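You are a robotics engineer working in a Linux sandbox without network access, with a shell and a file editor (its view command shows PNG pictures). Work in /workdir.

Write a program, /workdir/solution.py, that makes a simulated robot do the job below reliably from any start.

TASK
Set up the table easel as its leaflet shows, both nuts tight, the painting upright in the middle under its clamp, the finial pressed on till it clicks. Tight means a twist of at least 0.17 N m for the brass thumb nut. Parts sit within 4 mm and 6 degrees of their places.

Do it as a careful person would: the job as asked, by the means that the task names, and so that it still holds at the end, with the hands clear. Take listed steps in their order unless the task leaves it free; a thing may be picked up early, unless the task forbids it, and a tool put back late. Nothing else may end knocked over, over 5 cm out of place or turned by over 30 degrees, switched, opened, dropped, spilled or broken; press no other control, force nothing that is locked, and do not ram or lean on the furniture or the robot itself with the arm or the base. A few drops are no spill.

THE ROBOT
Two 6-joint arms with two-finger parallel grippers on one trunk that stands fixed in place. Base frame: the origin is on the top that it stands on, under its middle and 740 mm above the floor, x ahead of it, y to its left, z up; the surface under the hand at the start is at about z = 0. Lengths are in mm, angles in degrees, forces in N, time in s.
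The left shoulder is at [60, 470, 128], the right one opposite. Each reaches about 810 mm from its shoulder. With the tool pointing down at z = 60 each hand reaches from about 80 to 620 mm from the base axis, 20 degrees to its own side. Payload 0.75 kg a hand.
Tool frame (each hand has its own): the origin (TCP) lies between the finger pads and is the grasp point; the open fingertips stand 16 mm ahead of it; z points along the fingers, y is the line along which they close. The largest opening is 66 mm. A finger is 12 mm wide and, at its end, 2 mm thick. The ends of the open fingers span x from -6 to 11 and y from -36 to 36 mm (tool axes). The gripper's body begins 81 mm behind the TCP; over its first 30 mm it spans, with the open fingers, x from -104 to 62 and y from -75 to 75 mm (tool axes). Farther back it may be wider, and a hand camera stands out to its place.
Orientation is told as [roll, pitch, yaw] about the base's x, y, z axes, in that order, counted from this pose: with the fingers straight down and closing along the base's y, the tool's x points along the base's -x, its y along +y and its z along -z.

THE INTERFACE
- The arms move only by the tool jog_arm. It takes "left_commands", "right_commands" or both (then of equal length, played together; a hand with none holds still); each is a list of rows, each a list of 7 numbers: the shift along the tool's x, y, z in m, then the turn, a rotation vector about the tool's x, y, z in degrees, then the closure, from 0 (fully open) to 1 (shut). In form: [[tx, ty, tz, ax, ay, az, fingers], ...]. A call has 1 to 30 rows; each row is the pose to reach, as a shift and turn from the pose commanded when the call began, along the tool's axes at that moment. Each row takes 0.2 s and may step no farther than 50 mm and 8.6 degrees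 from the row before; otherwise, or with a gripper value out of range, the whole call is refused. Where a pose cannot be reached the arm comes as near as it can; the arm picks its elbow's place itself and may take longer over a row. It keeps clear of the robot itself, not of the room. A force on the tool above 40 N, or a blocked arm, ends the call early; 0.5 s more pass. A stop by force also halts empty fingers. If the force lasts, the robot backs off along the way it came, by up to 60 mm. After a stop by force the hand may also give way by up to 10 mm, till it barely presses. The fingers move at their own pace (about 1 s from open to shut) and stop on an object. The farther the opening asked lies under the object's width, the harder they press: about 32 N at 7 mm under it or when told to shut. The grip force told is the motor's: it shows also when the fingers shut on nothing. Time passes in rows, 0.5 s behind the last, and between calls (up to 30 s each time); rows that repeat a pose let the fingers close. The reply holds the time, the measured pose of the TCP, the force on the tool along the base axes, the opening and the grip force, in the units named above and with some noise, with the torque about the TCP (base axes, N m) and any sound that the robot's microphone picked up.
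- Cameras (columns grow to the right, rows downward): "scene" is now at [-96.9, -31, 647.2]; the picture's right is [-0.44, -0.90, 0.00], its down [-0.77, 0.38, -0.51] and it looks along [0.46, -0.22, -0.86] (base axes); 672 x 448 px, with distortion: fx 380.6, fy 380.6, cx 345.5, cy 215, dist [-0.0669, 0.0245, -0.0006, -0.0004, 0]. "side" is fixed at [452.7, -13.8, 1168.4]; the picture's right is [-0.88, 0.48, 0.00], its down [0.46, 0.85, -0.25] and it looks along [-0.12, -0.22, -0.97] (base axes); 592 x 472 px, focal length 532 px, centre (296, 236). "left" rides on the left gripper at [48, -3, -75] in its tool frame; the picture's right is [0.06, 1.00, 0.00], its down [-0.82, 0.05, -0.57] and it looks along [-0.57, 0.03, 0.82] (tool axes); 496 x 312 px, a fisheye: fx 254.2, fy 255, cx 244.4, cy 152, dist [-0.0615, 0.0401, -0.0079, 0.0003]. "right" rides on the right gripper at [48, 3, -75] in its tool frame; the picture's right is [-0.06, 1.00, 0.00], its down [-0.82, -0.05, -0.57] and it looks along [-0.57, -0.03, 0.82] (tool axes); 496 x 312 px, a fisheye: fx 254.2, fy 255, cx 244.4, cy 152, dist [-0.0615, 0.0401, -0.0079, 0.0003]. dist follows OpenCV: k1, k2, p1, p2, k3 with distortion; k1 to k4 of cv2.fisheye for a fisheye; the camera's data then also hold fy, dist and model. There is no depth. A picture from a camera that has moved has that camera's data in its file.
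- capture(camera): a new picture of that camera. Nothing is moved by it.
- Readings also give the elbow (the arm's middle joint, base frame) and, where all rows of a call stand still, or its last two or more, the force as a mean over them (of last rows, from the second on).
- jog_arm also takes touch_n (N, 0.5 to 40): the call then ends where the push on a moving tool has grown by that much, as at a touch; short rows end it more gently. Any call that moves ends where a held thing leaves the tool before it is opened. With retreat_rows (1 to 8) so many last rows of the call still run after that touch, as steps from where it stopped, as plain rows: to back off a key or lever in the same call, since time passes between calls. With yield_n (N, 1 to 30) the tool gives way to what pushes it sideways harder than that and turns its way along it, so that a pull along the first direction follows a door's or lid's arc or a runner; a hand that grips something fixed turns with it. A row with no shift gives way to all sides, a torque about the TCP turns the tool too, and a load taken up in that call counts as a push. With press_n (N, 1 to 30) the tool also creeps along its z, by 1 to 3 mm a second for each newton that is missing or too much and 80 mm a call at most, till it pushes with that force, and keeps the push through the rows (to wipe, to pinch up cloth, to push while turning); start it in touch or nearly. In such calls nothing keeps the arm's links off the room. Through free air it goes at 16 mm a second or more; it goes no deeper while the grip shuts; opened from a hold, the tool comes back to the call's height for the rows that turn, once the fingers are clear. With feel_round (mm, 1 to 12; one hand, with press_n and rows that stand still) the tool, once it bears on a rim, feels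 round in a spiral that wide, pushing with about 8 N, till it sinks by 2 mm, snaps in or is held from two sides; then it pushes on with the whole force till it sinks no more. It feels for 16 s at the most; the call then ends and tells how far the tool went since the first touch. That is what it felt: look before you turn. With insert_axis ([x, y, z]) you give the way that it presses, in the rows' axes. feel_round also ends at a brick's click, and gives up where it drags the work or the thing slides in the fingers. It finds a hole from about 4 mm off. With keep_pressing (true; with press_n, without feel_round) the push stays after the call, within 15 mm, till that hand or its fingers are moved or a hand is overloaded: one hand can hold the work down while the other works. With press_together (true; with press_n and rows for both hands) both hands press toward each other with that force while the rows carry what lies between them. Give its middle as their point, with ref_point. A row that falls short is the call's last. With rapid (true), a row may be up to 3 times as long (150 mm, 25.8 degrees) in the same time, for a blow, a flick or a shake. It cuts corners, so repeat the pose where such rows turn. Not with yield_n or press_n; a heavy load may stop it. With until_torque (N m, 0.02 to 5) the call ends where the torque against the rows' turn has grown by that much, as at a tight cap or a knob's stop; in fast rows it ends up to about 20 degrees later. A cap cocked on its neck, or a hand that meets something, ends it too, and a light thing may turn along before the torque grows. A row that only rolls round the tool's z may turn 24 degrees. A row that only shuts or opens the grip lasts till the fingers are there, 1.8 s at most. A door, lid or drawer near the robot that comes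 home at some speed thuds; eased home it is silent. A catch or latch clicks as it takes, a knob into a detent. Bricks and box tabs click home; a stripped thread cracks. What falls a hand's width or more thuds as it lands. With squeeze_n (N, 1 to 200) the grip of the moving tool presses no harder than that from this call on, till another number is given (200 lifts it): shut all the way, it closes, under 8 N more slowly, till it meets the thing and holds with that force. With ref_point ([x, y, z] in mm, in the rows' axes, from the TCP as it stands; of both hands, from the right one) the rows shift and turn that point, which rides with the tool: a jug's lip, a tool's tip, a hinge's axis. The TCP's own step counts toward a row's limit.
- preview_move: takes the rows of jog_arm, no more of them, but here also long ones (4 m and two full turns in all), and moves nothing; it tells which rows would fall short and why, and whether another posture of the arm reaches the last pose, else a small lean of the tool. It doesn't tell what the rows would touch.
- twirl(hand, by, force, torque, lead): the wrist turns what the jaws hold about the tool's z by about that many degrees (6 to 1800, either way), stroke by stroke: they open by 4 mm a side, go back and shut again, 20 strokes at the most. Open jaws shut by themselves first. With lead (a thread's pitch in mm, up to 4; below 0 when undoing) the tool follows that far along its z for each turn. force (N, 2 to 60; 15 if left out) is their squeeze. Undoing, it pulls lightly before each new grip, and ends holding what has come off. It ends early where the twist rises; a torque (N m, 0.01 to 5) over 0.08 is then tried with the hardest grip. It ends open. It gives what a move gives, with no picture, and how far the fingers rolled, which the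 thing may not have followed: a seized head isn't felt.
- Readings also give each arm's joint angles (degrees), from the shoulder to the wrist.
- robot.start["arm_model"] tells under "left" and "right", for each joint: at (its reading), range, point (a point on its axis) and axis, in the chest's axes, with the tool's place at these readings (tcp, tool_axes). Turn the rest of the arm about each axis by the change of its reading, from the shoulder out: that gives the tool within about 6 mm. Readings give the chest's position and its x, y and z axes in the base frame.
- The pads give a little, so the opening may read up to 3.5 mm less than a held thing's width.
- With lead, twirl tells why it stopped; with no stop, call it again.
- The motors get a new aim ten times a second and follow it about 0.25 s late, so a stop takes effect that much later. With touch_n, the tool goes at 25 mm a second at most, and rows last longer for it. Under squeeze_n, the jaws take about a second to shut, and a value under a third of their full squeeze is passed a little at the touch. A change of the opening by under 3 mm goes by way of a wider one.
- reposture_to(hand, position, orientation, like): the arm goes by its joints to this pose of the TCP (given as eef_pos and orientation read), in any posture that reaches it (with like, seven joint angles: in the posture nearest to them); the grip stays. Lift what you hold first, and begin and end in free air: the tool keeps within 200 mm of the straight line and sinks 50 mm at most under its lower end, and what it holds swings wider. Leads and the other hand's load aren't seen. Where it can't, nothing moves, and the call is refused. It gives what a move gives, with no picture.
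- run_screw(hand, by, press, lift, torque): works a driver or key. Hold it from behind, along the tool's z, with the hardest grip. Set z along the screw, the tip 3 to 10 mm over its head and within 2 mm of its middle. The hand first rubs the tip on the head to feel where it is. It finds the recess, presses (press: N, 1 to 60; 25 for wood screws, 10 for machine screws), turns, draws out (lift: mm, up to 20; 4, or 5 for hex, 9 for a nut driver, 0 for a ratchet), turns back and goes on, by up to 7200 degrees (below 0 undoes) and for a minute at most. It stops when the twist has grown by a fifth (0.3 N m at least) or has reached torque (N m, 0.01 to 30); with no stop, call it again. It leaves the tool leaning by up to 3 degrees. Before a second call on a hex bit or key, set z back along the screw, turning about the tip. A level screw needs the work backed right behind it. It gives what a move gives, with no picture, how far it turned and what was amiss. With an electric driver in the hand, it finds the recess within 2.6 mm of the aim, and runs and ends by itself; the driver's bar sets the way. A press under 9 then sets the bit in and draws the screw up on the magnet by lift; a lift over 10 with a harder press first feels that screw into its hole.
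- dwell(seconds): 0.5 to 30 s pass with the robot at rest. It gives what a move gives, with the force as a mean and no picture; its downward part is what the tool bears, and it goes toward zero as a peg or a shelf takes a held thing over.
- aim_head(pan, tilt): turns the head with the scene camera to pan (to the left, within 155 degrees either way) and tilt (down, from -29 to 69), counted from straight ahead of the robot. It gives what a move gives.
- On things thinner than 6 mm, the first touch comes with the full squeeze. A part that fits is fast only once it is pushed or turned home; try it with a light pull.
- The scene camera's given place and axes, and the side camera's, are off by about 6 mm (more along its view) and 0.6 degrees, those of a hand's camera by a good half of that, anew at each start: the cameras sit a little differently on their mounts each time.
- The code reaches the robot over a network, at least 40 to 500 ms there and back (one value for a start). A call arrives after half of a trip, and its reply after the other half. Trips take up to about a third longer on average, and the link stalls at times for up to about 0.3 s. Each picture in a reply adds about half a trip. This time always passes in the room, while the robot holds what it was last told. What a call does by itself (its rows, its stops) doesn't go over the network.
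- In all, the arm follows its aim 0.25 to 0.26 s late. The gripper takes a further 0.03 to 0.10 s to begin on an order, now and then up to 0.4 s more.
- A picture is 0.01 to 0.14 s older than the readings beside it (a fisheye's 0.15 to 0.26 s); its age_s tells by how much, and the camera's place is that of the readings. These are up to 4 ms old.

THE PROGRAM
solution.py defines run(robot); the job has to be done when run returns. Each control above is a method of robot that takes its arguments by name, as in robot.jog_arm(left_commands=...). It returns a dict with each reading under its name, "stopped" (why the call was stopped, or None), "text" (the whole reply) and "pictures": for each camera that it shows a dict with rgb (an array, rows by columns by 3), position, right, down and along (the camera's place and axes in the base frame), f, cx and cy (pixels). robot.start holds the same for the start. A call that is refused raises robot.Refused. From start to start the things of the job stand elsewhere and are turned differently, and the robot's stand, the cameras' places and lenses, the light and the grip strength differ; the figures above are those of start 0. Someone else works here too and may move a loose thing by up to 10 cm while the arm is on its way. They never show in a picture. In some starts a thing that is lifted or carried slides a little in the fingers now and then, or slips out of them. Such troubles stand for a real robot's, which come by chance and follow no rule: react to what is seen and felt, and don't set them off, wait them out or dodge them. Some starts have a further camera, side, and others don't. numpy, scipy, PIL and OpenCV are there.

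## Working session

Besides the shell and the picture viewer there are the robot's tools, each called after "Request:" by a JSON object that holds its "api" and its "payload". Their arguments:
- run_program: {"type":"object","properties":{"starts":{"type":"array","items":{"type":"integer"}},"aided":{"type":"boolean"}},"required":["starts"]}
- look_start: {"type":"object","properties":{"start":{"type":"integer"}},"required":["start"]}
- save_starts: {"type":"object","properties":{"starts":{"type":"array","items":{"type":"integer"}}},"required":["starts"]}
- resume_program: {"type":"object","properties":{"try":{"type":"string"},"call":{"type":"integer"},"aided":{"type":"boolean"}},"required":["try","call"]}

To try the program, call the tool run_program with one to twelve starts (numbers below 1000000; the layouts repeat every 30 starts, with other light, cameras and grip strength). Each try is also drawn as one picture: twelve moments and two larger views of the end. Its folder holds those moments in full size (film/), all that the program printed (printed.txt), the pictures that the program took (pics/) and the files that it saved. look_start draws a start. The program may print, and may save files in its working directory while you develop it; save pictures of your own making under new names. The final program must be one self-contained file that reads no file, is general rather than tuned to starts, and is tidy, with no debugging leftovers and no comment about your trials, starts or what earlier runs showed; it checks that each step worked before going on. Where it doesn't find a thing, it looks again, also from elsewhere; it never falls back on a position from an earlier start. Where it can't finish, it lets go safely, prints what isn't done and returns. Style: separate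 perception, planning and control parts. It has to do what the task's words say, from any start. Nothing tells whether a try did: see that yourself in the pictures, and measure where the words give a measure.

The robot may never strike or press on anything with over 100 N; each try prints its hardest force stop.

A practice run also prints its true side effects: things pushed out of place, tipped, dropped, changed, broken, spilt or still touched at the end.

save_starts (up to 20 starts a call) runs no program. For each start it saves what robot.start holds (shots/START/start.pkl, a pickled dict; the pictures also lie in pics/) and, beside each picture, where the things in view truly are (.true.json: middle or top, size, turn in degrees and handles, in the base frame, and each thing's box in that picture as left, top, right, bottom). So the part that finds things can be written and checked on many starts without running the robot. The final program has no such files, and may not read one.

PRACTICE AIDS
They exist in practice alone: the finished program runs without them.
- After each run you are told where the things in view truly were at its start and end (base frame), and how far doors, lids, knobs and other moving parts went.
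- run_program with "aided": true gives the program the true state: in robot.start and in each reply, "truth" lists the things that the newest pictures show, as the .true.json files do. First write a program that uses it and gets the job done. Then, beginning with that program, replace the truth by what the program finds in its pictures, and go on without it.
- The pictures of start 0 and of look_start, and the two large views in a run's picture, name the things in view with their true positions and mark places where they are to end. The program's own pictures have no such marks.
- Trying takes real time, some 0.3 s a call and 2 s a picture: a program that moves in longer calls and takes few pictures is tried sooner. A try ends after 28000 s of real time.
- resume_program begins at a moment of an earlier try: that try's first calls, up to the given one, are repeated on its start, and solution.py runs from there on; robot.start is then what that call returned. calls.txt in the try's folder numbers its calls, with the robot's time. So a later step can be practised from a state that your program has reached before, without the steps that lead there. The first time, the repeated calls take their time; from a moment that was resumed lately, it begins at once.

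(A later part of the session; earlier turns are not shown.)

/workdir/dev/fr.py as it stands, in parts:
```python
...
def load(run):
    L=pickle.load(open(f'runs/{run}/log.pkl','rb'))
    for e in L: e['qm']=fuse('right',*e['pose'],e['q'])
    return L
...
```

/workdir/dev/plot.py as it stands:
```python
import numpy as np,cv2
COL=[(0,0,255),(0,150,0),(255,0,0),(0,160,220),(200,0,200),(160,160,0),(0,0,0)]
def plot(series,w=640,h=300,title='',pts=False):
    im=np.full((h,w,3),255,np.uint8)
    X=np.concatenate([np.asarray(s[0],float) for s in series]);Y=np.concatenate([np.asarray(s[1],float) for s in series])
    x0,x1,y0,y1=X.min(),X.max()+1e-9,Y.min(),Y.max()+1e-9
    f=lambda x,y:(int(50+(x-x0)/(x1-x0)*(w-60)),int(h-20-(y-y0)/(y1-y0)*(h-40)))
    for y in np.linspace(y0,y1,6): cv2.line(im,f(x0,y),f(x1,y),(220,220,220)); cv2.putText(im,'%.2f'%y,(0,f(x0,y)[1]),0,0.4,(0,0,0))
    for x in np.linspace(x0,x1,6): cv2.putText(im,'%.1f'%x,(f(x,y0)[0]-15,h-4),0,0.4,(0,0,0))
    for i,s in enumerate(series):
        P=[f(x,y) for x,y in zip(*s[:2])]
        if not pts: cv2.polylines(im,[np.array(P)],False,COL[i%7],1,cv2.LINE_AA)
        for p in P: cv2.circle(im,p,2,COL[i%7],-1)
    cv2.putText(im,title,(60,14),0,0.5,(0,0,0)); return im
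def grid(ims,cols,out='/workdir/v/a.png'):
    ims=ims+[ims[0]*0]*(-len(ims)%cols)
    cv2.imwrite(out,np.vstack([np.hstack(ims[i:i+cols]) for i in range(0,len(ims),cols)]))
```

```bash
cd /workdir; python3 - <<'E'
import pickle,numpy as np
np.set_printoptions(suppress=True,precision=2,linewidth=200)
L=pickle.load(open('runs/012_start13/log.pkl','rb'))+pickle.load(open('runs/012_start5/log.pkl','rb'))
for m in range(4):
    print('mode',m)
    for tag in 'far hover down s0 s1 s2 wait in up'.split():
        e=np.array([l['e'] for l in L if l['mode']==m and l['tag']==tag and l['k']>=4]); dq=np.array([l['dq'] for l in L if l['mode']==m and l['tag']==tag and l['k']>=4])
        print('  %-6s'%tag,'mean',e.mean(0),'rms',np.sqrt((e**2).mean(0)),' dq rms',np.sqrt((dq**2).mean(0)))
print(L[-1]['trim']); print([round(l['t'],1) for l in L[-10:]])
E
```

```text
mode 0
  far    mean [-0.2  -0.02  0.48] rms [0.85 0.71 1.25]  dq rms [0.07 0.2  0.31 0.13 0.22 0.21]
  hover  mean [ 0.49  0.22 -0.57] rms [0.83 1.02 1.49]  dq rms [0.16 0.17 0.21 0.09 0.26 0.11]
  down   mean [ 0.16 -0.19  0.86] rms [0.57 0.46 1.7 ]  dq rms [0.09 0.21 0.32 0.13 0.28 0.12]
  s0     mean [-0.02  0.19  0.43] rms [0.68 0.41 0.84]  dq rms [0.06 0.14 0.2  0.08 0.14 0.06]
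  s1     mean [-0.08  0.02 -0.3 ] rms [0.76 0.61 0.97]  dq rms [0.06 0.13 0.21 0.09 0.19 0.09]
  s2     mean [-0.21  0.08 -0.32] rms [0.51 0.33 1.13]  dq rms [0.03 0.08 0.22 0.06 0.21 0.16]
  wait   mean [-0.12  0.01 -0.37] rms [0.48 0.34 1.3 ]  dq rms [0.03 0.11 0.22 0.06 0.19 0.15]
  in     mean [-0.05 -0.21  0.72] rms [0.74 0.46 1.1 ]  dq rms [0.07 0.09 0.22 0.09 0.19 0.09]
  up     mean [-0.48 -0.15  0.88] rms [0.81 0.69 1.5 ]  dq rms [0.12 0.21 0.26 0.07 0.25 0.17]
mode 1
  far    mean [ 0.01  0.5  -0.24] rms [1.15 1.12 1.23]  dq rms [0.17 0.29 0.34 0.07 0.3  0.24]
  hover  mean [ 0.19 -0.11  0.13] rms [0.72 0.86 0.82]  dq rms [0.16 0.18 0.26 0.1  0.21 0.19]
  down   mean [ 0.28  0.03 -0.09] rms [0.68 0.53 1.12]  dq rms [0.1  0.18 0.23 0.08 0.18 0.12]
  s0     mean [ 0.04  0.01 -0.66] rms [0.41 0.56 1.29]  dq rms [0.08 0.12 0.24 0.07 0.22 0.12]
  s1     mean [ 0.16  0.18 -0.51] rms [0.54 0.4  0.73]  dq rms [0.06 0.11 0.15 0.06 0.16 0.13]
  s2     mean [-0.17  0.05 -0.09] rms [0.62 0.39 0.8 ]  dq rms [0.06 0.09 0.18 0.09 0.14 0.12]
  wait   mean [-0.18  0.01 -0.23] rms [0.55 0.35 0.75]  dq rms [0.06 0.09 0.16 0.08 0.14 0.11]
  in     mean [-0.09 -0.12 -0.25] rms [0.56 0.48 1.15]  dq rms [0.06 0.11 0.18 0.09 0.12 0.13]
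  up     mean [0.08 0.05 0.35] rms [0.6  0.45 0.85]  dq rms [0.08 0.13 0.2  0.07 0.12 0.12]
mode 2
  far    mean [-0.36  0.13  0.16] rms [1.19 0.61 1.31]  dq rms [0.11 0.26 0.32 0.09 0.2  0.24]
  hover  mean [ 0.66 -0.03 -0.15] rms [1.13 0.74 1.4 ]  dq rms [0.14 0.24 0.29 0.08 0.24 0.14]
  down   mean [ 0.16  0.04 -0.27] rms [0.52 0.52 0.92]  dq rms [0.08 0.08 0.22 0.09 0.22 0.1 ]
  s0     mean [-0.19 -0.19  0.37] rms [0.5  0.61 0.87]  dq rms [0.08 0.07 0.17 0.07 0.15 0.12]
  s1     mean [-0.26  0.02 -0.04] rms [0.59 0.4  0.85]  dq rms [0.05 0.06 0.18 0.06 0.13 0.1 ]
  s2     mean [-0.23  0.01  0.2 ] rms [0.46 0.48 0.93]  dq rms [0.04 0.03 0.2  0.08 0.19 0.09]
  wait   mean [-0.24  0.1   0.07] rms [0.52 0.51 1.18]  dq rms [0.05 0.04 0.25 0.1  0.21 0.09]
  in     mean [0.19 0.03 0.35] rms [0.58 0.55 1.25]  dq rms [0.06 0.07 0.27 0.1  0.27 0.12]
  up     mean [-0.38 -0.07 -0.01] rms [0.93 0.82 1.38]  dq rms [0.11 0.23 0.32 0.09 0.21 0.12]
mode 3
  far    mean [-0.05  0.01 -1.32] rms [0.9  0.99 2.38]  dq rms [0.12 0.32 0.31 0.12 0.24 0.25]
  hover  mean [-0.88 -0.01 -0.85] rms [1.17 0.67 1.66]  dq rms [0.15 0.22 0.27 0.08 0.15 0.21]
  down   mean [ 0.02  0.02 -0.48] rms [0.78 0.29 1.14]  dq rms [0.05 0.19 0.22 0.06 0.21 0.13]
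  s0     mean [ 0.16  0.04 -0.05] rms [0.45 0.27 0.87]  dq rms [0.04 0.13 0.1  0.05 0.12 0.11]
  s1     mean [0.08 0.07 0.16] rms [0.4  0.22 0.79]  dq rms [0.04 0.1  0.08 0.06 0.11 0.1 ]
  s2     mean [0.09 0.13 0.12] rms [0.31 0.41 0.69]  dq rms [0.03 0.08 0.04 0.06 0.09 0.1 ]
  wait   mean [ 0.08  0.12 -0.  ] rms [0.33 0.34 0.64]  dq rms [0.03 0.06 0.07 0.05 0.11 0.1 ]
  in     mean [-0.17 -0.09  0.32] rms [0.38 0.33 1.29]  dq rms [0.05 0.09 0.26 0.05 0.25 0.12]
  up     mean [ 0.56 -0.37 -0.01] rms [0.83 0.62 1.29]  dq rms [0.06 0.29 0.34 0.08 0.2  0.14]
[[-0.02 -0.13 -0.09  0.06 -0.01 -0.17]
 [-0.14  0.16  0.06  0.06  0.02 -0.06]]
[460.0, 462.0, 463.6, 465.0, 466.2, 467.4, 468.6, 470.9, 472.3, 474.6]
```

View /workdir/start0/pics/000_scene.png

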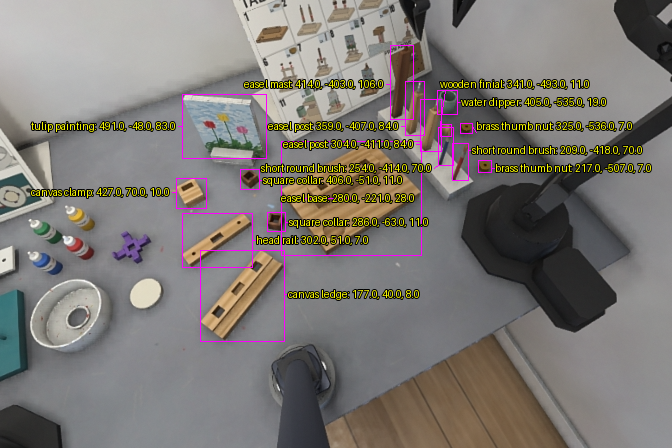

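```bash
cd /workdir; grep -n -A7 "^def " dev/fit_b.py dev/fit_c.py dev/fit_d.py | grep -v "^--" | cut -c1-260 | head -90; cat dev/surv.py; cat dev/cam.py | head -60
```

```text
dev/fit_b.py:4:def base(D=164.6,h=19.8,sx=50,sy=22.2,sz=50.1,tilt=10,bw=148,bf=16.6,bb=16.6,s=17.5,sd=26,h1x=67.7,h1y=-60.4,h2x=95.8,h2y=-36.3,hd=9.5,dx=-74.6,dy=-51.9,dd=43,dz=8.5):
dev/fit_b.py-5-    F=shift(0,sy,sz)@spin(X,-tilt)
dev/fit_b.py-6-    return Shape([bar(224,D,(0,h)),block((-bw/2,bw/2),(-bf,bb),(-38,0),F)],[bar(s,s,(-sd,0),x,0,F) for x in(-sx,sx)]+[rod(hd,(4,h),h1x,h1y),rod(hd,(4,h),h2x,h2y),rod(dd,(h-dz,h),dx,dy)])
dev/fit_b.py-7-import inspect
dev/fit_b.py-8-par={k:v.default for k,v in inspect.signature(base).parameters.items()}
dev/fit_b.py-9-View.GAMMA=float(sys.argv[1]); sh=base(); obs=[]
dev/fit_b.py-10-W=lying(261,-224,-84)
dev/fit_b.py-11-for n in (5,13,15,18,20,23,25,27,30,32,34,37):
dev/fit_c.py:4:def ledge(yb=-3,yl=-20.5,hz=9,lz=16,hy=11,s=18,sy=18,sx=50,pw=23,pd=13,py=11,pz=4,h=16):
dev/fit_c.py-5-    return Shape([block((-80,80),(yb,25),(0,h)),block((-80,80),(-25,yb),(0,hz)),block((-80,80),(-25,yl),(hz,lz))],[bar(s,sy,(0,h),x,hy) for x in(-sx,sx)]+[bar(pw,pd,(pz,h),0,py)])
dev/fit_c.py:6:def rail(D=27,hd=8,hy=0,sx=50,pw=23,pd=13,py=0,h=14):
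dev/fit_c.py-7-    return Shape([bar(136,D,(0,h))],[rod(hd,(0,h),x,hy) for x in(-sx,sx)]+[bar(pw,pd,(0,h),0,py)])
dev/fit_c.py:8:def clamp(D=49,yb=-2,yl=-19.5,gz=6,pw=24,pd=14,py=11,h=20):
dev/fit_c.py-9-    return Shape([block((-20,20),(yb,D/2),(0,h)),block((-20,20),(yl,yb),(gz,h)),block((-20,20),(-D/2,yl),(0,h))],[bar(pw,pd,(0,h),0,py)])
dev/fit_c.py:10:def collar(s=18,h=22): return Shape([bar(26,26,(0,h))],[bar(s,s,(0,h))])
dev/fit_c.py:11:def do(make,W,pics,sig=(2,2,.3,.1,.1,2),crop=(160,120),fixed=()):
dev/fit_c.py-12-    par={k:v.default for k,v in inspect.signature(make).parameters.items()}; sh=make(); obs=[]
dev/fit_c.py-13-    for n,side in pics:
dev/fit_c.py-14-        v=V('005',n,side); c=v.pose.copy()
dev/fit_c.py-15-        if side=='right': c[:3,:3]=turn([-1,0,2])@c[:3,:3]; c[:3,3]+=[-1,3,-2]
dev/fit_c.py-16-        g=inverse(c)@W; k=1 if side=='right' else 2; cov=carried(spreads(3,3,3,k,k,k),g)+spreads(*sig); bl=finger_blockers(NOMINAL_MOUNT[side],66)
dev/fit_c.py-17-        f=search_shape(v,sh,g,cov,bl); obs.append(dict(view=v,frame=f.frame,guess=g,cov=cov,blockers=bl,n=n))
dev/fit_c.py-18-    par=refine(make,par,obs,iters=6,reach=2.5,fixed=fixed); sh=make(**par)
dev/fit_d.py:3:def rack(y0=-125,y1=140,w=56,h=32): return Shape([block((-w/2,w/2),(y0,y1),(-6,h-6))])
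dev/fit_d.py:4:def post(h=129,w=16,d=6,H=155,tip=3,dt=3): return Shape([bar(w,w,(30,h)),turned([(d/2,h),(d/2,H-tip),(dt/2,H)])])
dev/fit_d.py:5:def mast(h=186,w=22,t=12,d=8,H=200): return Shape([bar(w,t,(30,h)),rod(d,(h,H))])
dev/fit_d.py:6:def brush(d0=6,d1=8,h1=90,d2=6.5,h2=108,d3=7,h3=115,d4=2,H=128): return Shape([turned([(d0/2,30),(d1/2,h1)]),turned([(d1/2,h1),(d2/2,h2)]),turned([(d2/2,h2),(d3/2,h3),(d4/2,H)])])
dev/fit_d.py:7:def dipper(d0=38,d1=40,H=38,di=34): return Shape([turned([(d0/2,0),(d1/2,H)])],[rod(di,(4,H))])
dev/fit_d.py:8:def nut(d=24,h0=0,H=14,dh=6): return Shape([rod(d,(h0,H))],[rod(dh,(0,H))])
dev/fit_d.py:9:def finial(r0=9,r1=11,r2=10.3,r3=7.5,r4=3): return Shape([turned([(r0,0),(r1,7),(r2,13),(r3,18),(r4,21)])])
dev/fit_d.py:10:def do(make,name,pts,n=4,pick=None,fixed=(),crop=(110,110),k=3,sig=(.7,.7,.2,.3,.3,1),starts=(13,17,23,5,0,10),reach=2.5,show=4,iters=6):
dev/fit_d.py-11-    par={k:v.default for k,v in inspect.signature(make).parameters.items()}; sh=make(); obs=[]
dev/fit_d.py-12-    for s in starts:
dev/fit_d.py-13-        S=shots(s); ts=sorted(T(s,name),key=lambda t:t['centre'][0])
dev/fit_d.py-14-        for t in (ts if pick is None else [ts[pick]]):
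dev/fit_d.py-15-            W=Wof(t)
dev/fit_d.py-16-            for o in best(S,W,pts,n):
dev/fit_d.py-17-                g=inverse(o['cam'])@W; obs.append(dict(view=View(o['pic']),frame=g,guess=g,cov=spreads(*sig),blockers=o['bl']))
import sys; sys.path.insert(0,'/workdir/dev')
from lib import *
_D=pickle.load(open('/workdir/dev/errdata.pkl','rb')); _O=pickle.load(open('/workdir/dev/fing.pkl','rb'))
def shots(s):
    log=pickle.load(open(f'/workdir/runs/008_start{s}/log.pkl','rb'))['log']; out=[]
    for e,r in zip(log,_D[s]):
        if r['share']<0.7: continue
        out.append(dict(pic=e['pic'],cam=r['W']@inverse(r['frame']),side=e['side'],bl=finger_blockers(_O[s,e['side']]['mount'],66),s=s))
    return out
_v0=View(shots(10)[0]['pic'])
def best(S,W,pts,n):
    c=[]
    for o in S:
        fr=inverse(o['cam'])@W; P=apply(fr,pts); px=_v0.project(P)
        if not _v0.shows(px,8).all(): continue
        if any(f.hides(apply(inverse(g),P),inverse(g)[:3,3]).any() for f,g in o['bl']): continue
        c.append((np.linalg.norm(P.mean(0)),o))
    c.sort(key=lambda x:x[0]); return [o for d,o in c[:n]]
def T(s,name): return [t for t in C.truth(s) if name in t['name']]
def Wof(t): return lying(t['centre'][0],t['centre'][1],t['yaw'],t['foot_top_z'][0])
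if __name__=='__main__':
    ims=[]
    for s in (13,17,23,5):
        S=shots(s); W=Wof(sorted(T(s,'post'),key=lambda t:t['centre'][0])[0])
        for o in best(S,W,[[0,-110,0],[0,130,0],[0,0,150]],1): ims.append(overlay(View(o['pic']),[],k=2,flip=True,box=around(_v0,inverse(o['cam'])@W,[0,0,50],340,240)))
    grid(ims,2)
import numpy as np, cv2, json, pickle
def camR(p):
    R=np.array([p['right'],p['down'],p['along']],float).T
    u,_,vt=np.linalg.svd(R); return u@vt
def project(p,P,R=None,pos=None):
    R=camR(p) if R is None else R; pos=np.array(p['position']) if pos is None else pos
    q=(np.atleast_2d(P)-pos)@R
    fy=p.get('fy',p['f']); d=p.get('dist')
    if p.get('model')=='fisheye':
        r=np.hypot(q[:,0],q[:,1]); th=np.arctan2(r,q[:,2])
        td=th*(1+d[0]*th**2+d[1]*th**4+d[2]*th**6+d[3]*th**8)
        s=td/np.maximum(r,1e-9); x,y=q[:,0]*s,q[:,1]*s
    else:
        x,y=q[:,0]/q[:,2],q[:,1]/q[:,2]
        if d is not None:
            r2=x*x+y*y; k=1+d[0]*r2+d[1]*r2**2+d[4]*r2**3
            x,y=x*k+2*d[2]*x*y+d[3]*(r2+2*x*x), y*k+d[2]*(r2+2*y*y)+2*d[3]*x*y
    return np.c_[p['f']*x+p['cx'],fy*y+p['cy']]
def rays(p,uv,R=None):
    R=camR(p) if R is None else R
    uv=np.atleast_2d(uv).astype(float); fy=p.get('fy',p['f']); d=p.get('dist')
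    x=(uv[:,0]-p['cx'])/p['f']; y=(uv[:,1]-p['cy'])/fy
    if p.get('model')=='fisheye':
        td=np.hypot(x,y); th=td.copy()
        for _ in range(20): th=td/(1+d[0]*th**2+d[1]*th**4+d[2]*th**6+d[3]*th**8)
        s=np.sin(th)/np.maximum(td,1e-9); q=np.c_[x*s,y*s,np.cos(th)]
    else:
        if d is not None:
            x0,y0=x.copy(),y.copy()
            for _ in range(20):
                r2=x*x+y*y; k=1+d[0]*r2+d[1]*r2**2+d[4]*r2**3
                x,y=(x0-2*d[2]*x*y-d[3]*(r2+2*x*x))/k,(y0-d[2]*(r2+2*y*y)-2*d[3]*x*y)/k
        q=np.c_[x,y,np.ones_like(x)]; q/=np.linalg.norm(q,axis=1)[:,None]
    return q@R.T
def onplane(p,uv,z=0):
    r=rays(p,uv); o=np.array(p['position']); return o+r*((z-o[2])/r[:,2])[:,None]
def tri(ps,uvs):
    A=np.zeros((3,3));b=np.zeros(3)
    for p,uv in zip(ps,uvs):
        r=rays(p,uv)[0]; M=np.eye(3)-np.outer(r,r); A+=M; b+=M@np.array(p['position'])
    return np.linalg.solve(A,b)
def start(s): return pickle.load(open(f'/workdir/shots/{s}/start.pkl','rb'))
def truth(s):
    import glob
    T={}
    for f in sorted(glob.glob(f'/workdir/shots/{s}/pics/*.true.json')):
        for t in json.load(open(f))['things']: T[(t['name'],tuple(t['centre']))]=t
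    return list(T.values())
def loadpic(path):
    p=json.load(open(path[:-4]+'.json')); p['rgb']=cv2.imread(path)[:,:,::-1].copy(); return p
```

```bash
cd /workdir; python3 -c "
import json
d=json.load(open('shots/0/pics/000_scene.true.json'))
print(type(d)); 
for t in (d if isinstance(d,list) else d['things']): print(t)
" | cut -c1-230; ls shots/0 shots/0/pics; cat dev/plot.py | tail -15; cat dev/mos.py
```

```text
<class 'dict'>
{'name': 'easel base', 'centre': [280.0, -221.0, 28.0], 'size': [224.0, 165.0, 55.0], 'yaw': -81.0, 'tilt': 0, 'foot_top_z': [0.0, 55.0], 'box': [281, 141, 421, 255]}
{'name': 'easel post', 'centre': [304.0, -411.0, 84.0], 'size': [16.0, 16.0, 155.0], 'yaw': -86.0, 'tilt': 0, 'foot_top_z': [6.0, 161.0], 'box': [420, 99, 441, 151]}
{'name': 'square collar', 'centre': [406.0, -51.0, 11.0], 'size': [26.0, 26.0, 22.0], 'yaw': -67.0, 'tilt': 0, 'foot_top_z': [0.0, 22.0], 'box': [240, 169, 259, 189]}
{'name': 'easel post', 'centre': [359.0, -407.0, 84.0], 'size': [16.0, 16.0, 155.0], 'yaw': -86.0, 'tilt': 0, 'foot_top_z': [6.0, 161.0], 'box': [405, 81, 424, 135]}
{'name': 'square collar', 'centre': [286.0, -63.0, 11.0], 'size': [26.0, 26.0, 22.0], 'yaw': -126.0, 'tilt': 0, 'foot_top_z': [0.0, 22.0], 'box': [267, 212, 285, 231]}
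{'name': 'canvas ledge', 'centre': [177.0, 40.0, 8.0], 'size': [160.0, 50.0, 16.0], 'yaw': -60.0, 'tilt': 0, 'foot_top_z': [0.0, 16.0], 'box': [200, 250, 284, 341]}
{'name': 'head rail', 'centre': [302.0, 51.0, 7.0], 'size': [136.0, 27.0, 14.0], 'yaw': -75.0, 'tilt': 0, 'foot_top_z': [0.0, 14.0], 'box': [182, 213, 252, 267]}
{'name': 'easel mast', 'centre': [414.0, -403.0, 106.0], 'size': [22.0, 12.0, 200.0], 'yaw': -86.0, 'tilt': 0, 'foot_top_z': [6.0, 206.0], 'box': [390, 45, 413, 119]}
{'name': 'tulip painting', 'centre': [491.0, -48.0, 83.0], 'size': [130.0, 14.0, 150.0], 'yaw': -124.0, 'tilt': 0, 'foot_top_z': [8.0, 158.0], 'box': [182, 94, 266, 158]}
{'name': 'canvas clamp', 'centre': [427.0, 70.0, 10.0], 'size': [40.0, 49.0, 20.0], 'yaw': -82.0, 'tilt': 0, 'foot_top_z': [0.0, 20.0], 'box': [176, 178, 206, 208]}
{'name': 'water dipper', 'centre': [405.0, -535.0, 19.0], 'size': [40.0, 40.0, 38.0], 'yaw': -84.0, 'tilt': 0, 'foot_top_z': [0.0, 39.0], 'box': [437, 90, 457, 114]}
{'name': 'short round brush', 'centre': [209.0, -418.0, 70.0], 'size': [8.0, 8.0, 128.0], 'yaw': -86.0, 'tilt': 0, 'foot_top_z': [6.0, 134.0], 'box': [452, 143, 468, 180]}
{'name': 'short round brush', 'centre': [254.0, -414.0, 70.0], 'size': [8.0, 8.0, 128.0], 'yaw': -86.0, 'tilt': 0, 'foot_top_z': [6.0, 134.0], 'box': [438, 127, 453, 165]}
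{'name': 'brass thumb nut', 'centre': [325.0, -536.0, 7.0], 'size': [24.0, 24.0, 14.0], 'yaw': 5.0, 'tilt': 0, 'foot_top_z': [0.0, 14.0], 'box': [460, 123, 472, 133]}
{'name': 'brass thumb nut', 'centre': [217.0, -507.0, 7.0], 'size': [24.0, 24.0, 14.0], 'yaw': -15.0, 'tilt': 0, 'foot_top_z': [0.0, 14.0], 'box': [478, 160, 491, 172]}
{'name': 'wooden finial', 'centre': [341.0, -493.0, 11.0], 'size': [22.0, 22.0, 21.0], 'yaw': 0.0, 'tilt': 0, 'foot_top_z': [0.0, 21.0], 'box': [440, 124, 451, 136]}
shots/0:
pics
start.pkl

shots/0/pics:
000_left.json
000_left.png
000_left.true.json
000_right.json
000_right.png
000_right.true.json
000_scene.json
000_scene.png
000_scene.true.json
000_side.json
000_side.png
000_side.true.json
def plot(series,w=640,h=300,title='',pts=False):
    im=np.full((h,w,3),255,np.uint8)
    X=np.concatenate([np.asarray(s[0],float) for s in series]);Y=np.concatenate([np.asarray(s[1],float) for s in series])
    x0,x1,y0,y1=X.min(),X.max()+1e-9,Y.min(),Y.max()+1e-9
    f=lambda x,y:(int(50+(x-x0)/(x1-x0)*(w-60)),int(h-20-(y-y0)/(y1-y0)*(h-40)))
    for y in np.linspace(y0,y1,6): cv2.line(im,f(x0,y),f(x1,y),(220,220,220)); cv2.putText(im,'%.2f'%y,(0,f(x0,y)[1]),0,0.4,(0,0,0))
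    for x in np.linspace(x0,x1,6): cv2.putText(im,'%.1f'%x,(f(x,y0)[0]-15,h-4),0,0.4,(0,0,0))
    for i,s in enumerate(series):
        P=[f(x,y) for x,y in zip(*s[:2])]
        if not pts: cv2.polylines(im,[np.array(P)],False,COL[i%7],1,cv2.LINE_AA)
        for p in P: cv2.circle(im,p,2,COL[i%7],-1)
    cv2.putText(im,title,(60,14),0,0.5,(0,0,0)); return im
def grid(ims,cols,out='/workdir/v/a.png'):
    ims=ims+[ims[0]*0]*(-len(ims)%cols)
    cv2.imwrite(out,np.vstack([np.hstack(ims[i:i+cols]) for i in range(0,len(ims),cols)]))
import cv2,numpy as np,glob,sys,os
def mosaic(fs,out,cols=4,k=1.0):
    ims=[]
    for f in fs:
        im=cv2.imread(f)
        if 'right' in os.path.basename(f) or 'left' in os.path.basename(f): im=im[::-1,::-1]
        im=cv2.resize(im,(int(496*k),int(312*k)),interpolation=cv2.INTER_CUBIC)
        cv2.putText(im,os.path.basename(f)[:-4],(5,18),0,0.6,(0,0,255),2); ims.append(im)
    ims+=[ims[0]*0]*(-len(ims)%cols)
    cv2.imwrite(out,np.vstack([np.hstack(ims[i:i+cols]) for i in range(0,len(ims),cols)]))
if __name__=='__main__':
    run=glob.glob(f'/workdir/runs/{sys.argv[1]}*')[0]; a,b=int(sys.argv[2]),int(sys.argv[3])
    fs=[f for f in sorted(glob.glob(run+'/pics/*.png')) if not os.path.basename(f).startswith('000')][a:b]
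    mosaic(fs,'/workdir/v/a.png',int(sys.argv[4]) if len(sys.argv)>4 else 4,float(sys.argv[5]) if len(sys.argv)>5 else 1)
```

```bash
cd /workdir; ls runs/012_start5/pics; head -c 600 runs/012_start5/calls.txt; ls v; cat dev/fing1.py | head -40; ls runs/00[3-5]*/pics | head -80 | tr '\n' ' '
```

```text
000_left.json
000_left.png
000_right.json
000_right.png
000_scene.json
000_scene.png
000_side.json
000_side.png
1 0.9 s reposture_to
2 3.5 s jog_arm
3 5.3 s jog_arm
4 6.7 s jog_arm
5 8.1 s jog_arm
6 9.2 s jog_arm
7 10.2 s jog_arm
8 11.3 s jog_arm
9 13.6 s dwell
10 14.8 s jog_arm
11 16.8 s jog_arm
12 20.0 s jog_arm
13 21.8 s jog_arm
14 23.7 s jog_arm
15 25.1 s jog_arm
16 26.5 s jog_arm
17 27.9 s jog_arm
18 30.2 s dwell
19 31.8 s jog_arm
20 34.2 s jog_arm
21 37.2 s jog_arm
22 39.0 s jog_arm
23 40.5 s jog_arm
24 41.7 s jog_arm
25 42.9 s jog_arm
26 44.2 s jog_arm
27 46.5 s dwell
28 48.0 s jog_arm
29 50.1 s jog_arm
30 52.0 s jog_arm
31 53.6 s jog_arm
32 55.0 s jog_arm
33 56.2 s jog_arm
34 57.4 s jog_arm
35 5a.png
r0.png
sc0.png
sc1.png
sc2.png
sc3.png
sc4.png
tab.txt
import sys; sys.path.insert(0,'dev')
from lib import *
O=pickle.load(open('dev/fing.pkl','rb'))
o=O[10,'right']; v=View(o['pic']); M=o['mount']
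def tri(a,b):
    ra=M[:3,:3]@v.rays(np.array(a,float)); rb=M[:3,:3]@v.rays(np.array(b,float)); oa=M[:3,3].copy(); ob=oa.copy()
    ra[1]*=-1; oa[1]*=-1
    A=np.zeros((3,3)); c=np.zeros(3)
    for r,q in((ra,oa),(rb,ob)): P=np.eye(3)-np.outer(r,r); A+=P; c+=P@q
    return np.linalg.solve(A,c)
pts=dict(tipn=((163.7,107),(328.7,98)),tipf=((168,128),(326.3,119.5)),apex=((149,146),(346,134.5)),wfar=((110.7,307.3),(396.7,298.7)),wk=((79,215),(421,200.3)),wl=((41,218.5),(461,201)),wb=((35,238),(468,221)),hole=((36,276.5),(469,262.5)),hole2=((68,303),(438.5,291.7)),bend=((70,173),(425,155)))
P={k:tri(*v_) for k,v_ in pts.items()}
P['tipn']=np.array([8.4,33.2,19])
def onplane(px,y=None):
    r=M[:3,:3]@v.rays(np.array(px,float)); n=np.array([0,1,np.tan(np.radians(5.5))]); return M[:3,3]+r*((n@P['tipn'])-n@M[:3,3])/(n@r)
def at(px,z):
    r=M[:3,:3]@v.rays(np.array(px,float)); return M[:3,3]+r*(z-M[2,3])/r[2]
P={k:onplane(v_[1]) for k,v_ in pts.items()}
seg=np.array([[P['tipn'],P['tipf']],[P['tipf'],onplane((378,288))],[at((335,99),17),at((455,143),-22)],[P['wk']+.42*(P['apex']-P['wk']),P['wk']],[P['wk'],P['wl']],[P['wb'],P['wb']+.33*(P['wfar']-P['wb'])]])
def wires(seg): return Wires(np.r_[seg,seg*[1,-1,1]])
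views={k:View(o['pic']) for k,o in O.items()}; fr={k:inverse(o['mount']) for k,o in O.items()}
for it in range(12):
    n=seg.size; H=np.eye(n)/1.0**2; g=np.zeros(n); w0=wires(seg); alts=[]
    for i in range(n):
        s2=seg.copy(); s2.flat[i]+=1e-4; alts.append(wires(s2).points)
    for k,v in views.items():
        guess=inverse(O[k]['mount']); cov=carried(spreads(.5,.5,.7,.1,.1,.1),guess)
        f=fit_shape(v,w0,guess,cov,start=fr[k],reaches=(5,3,2) if it==0 else (2,1.5)); fr[k]=f.frame
        px,nm=edge_pixels(v,f.frame,w0.points,w0.tangents); off,cl=find_edges(v,px,nm,3 if it<3 else 1.5); cl*=v.shows(px); J=edge_rates(v,f.frame,w0.points,nm)
        K=np.array([((v.project(apply(f.frame,a))-px)*nm).sum(1)/1e-4 for a in alts]).T; w=cl/(1+(off/(1.5 if it<3 else .6))**2)**2
        A=J.T@(J*w[:,None])+np.linalg.inv(cov); B=K.T@(J*w[:,None]); H+=K.T@(K*w[:,None])-B@np.linalg.solve(A,B.T); g+=K.T@(w*off)-B@np.linalg.solve(A,J.T@(w*off)-np.linalg.solve(cov,to_twist(inverse(guess)@f.frame)))
        if it==11:
            f2=fit_shape(v,w0,inverse(NOMINAL_MOUNT[k[1]]),carried(spreads(4,4,7,.3,.3,.3),guess),start=f.frame,reaches=(2,1.5,1.5))
            print(k,round(f.share,2),'rms %.2f'%np.sqrt(np.sum(w*off**2)/w.sum()),to_twist(guess@inverse(f.frame)).round(2),to_twist(guess@inverse(f2.frame)).round(2),np.sqrt(np.diag(f2.covariance)).round(2))
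    seg=seg+np.linalg.solve(H,g).reshape(seg.shape)
print((seg-[0,33,0]).round(2).tolist())
grid([overlay(views[k],[(wires(seg),fr[k])],k=2,gamma=.7) for k in ((13,'right'),(23,'left'))],1)
runs/003_start9/pics: 000_left.json 000_left.png 000_right.json 000_right.png 000_scene.json 000_scene.png 000_side.json 000_side.png  runs/004_start2/pics: 000_left.json 000_left.png 000_right.json 000_right.png 000_scene.json 000_scene.png 000_side.json 000_side.png 005_right.json 005_right.png 007_right.json 007_right.png 009_right.json 009_right.png 011_right.json 011_right.png 014_right.json 014_right.png 016_right.json 016_right.png 018_right.json 018_right.png 021_right.json 021_right.png 023_right.json 023_right.png 028_right.json 028_right.png 030_right.json 030_right.png 032_right.json 032_right.png 035_right.json 035_right.png  runs/005_start2/pics: 000_left.json 000_left.png 000_right.json 000_right.png 000_scene.json 000_scene.png 000_side.json 000_side.png 003_right.json 003_right.png 005_right.json 005_right.png 008_right.json 008_right.png 013_right.json 013_right.png 015_right.json 015_right.png 018_right.json 018_right.png 020_right.json 020_right.png 023_right.json 023_right.png 025_right.json 025_right.png 027_right.json 027_right.png 030_right.json 030_right.png 032_right.json 032_right.png 034_right.json 
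```

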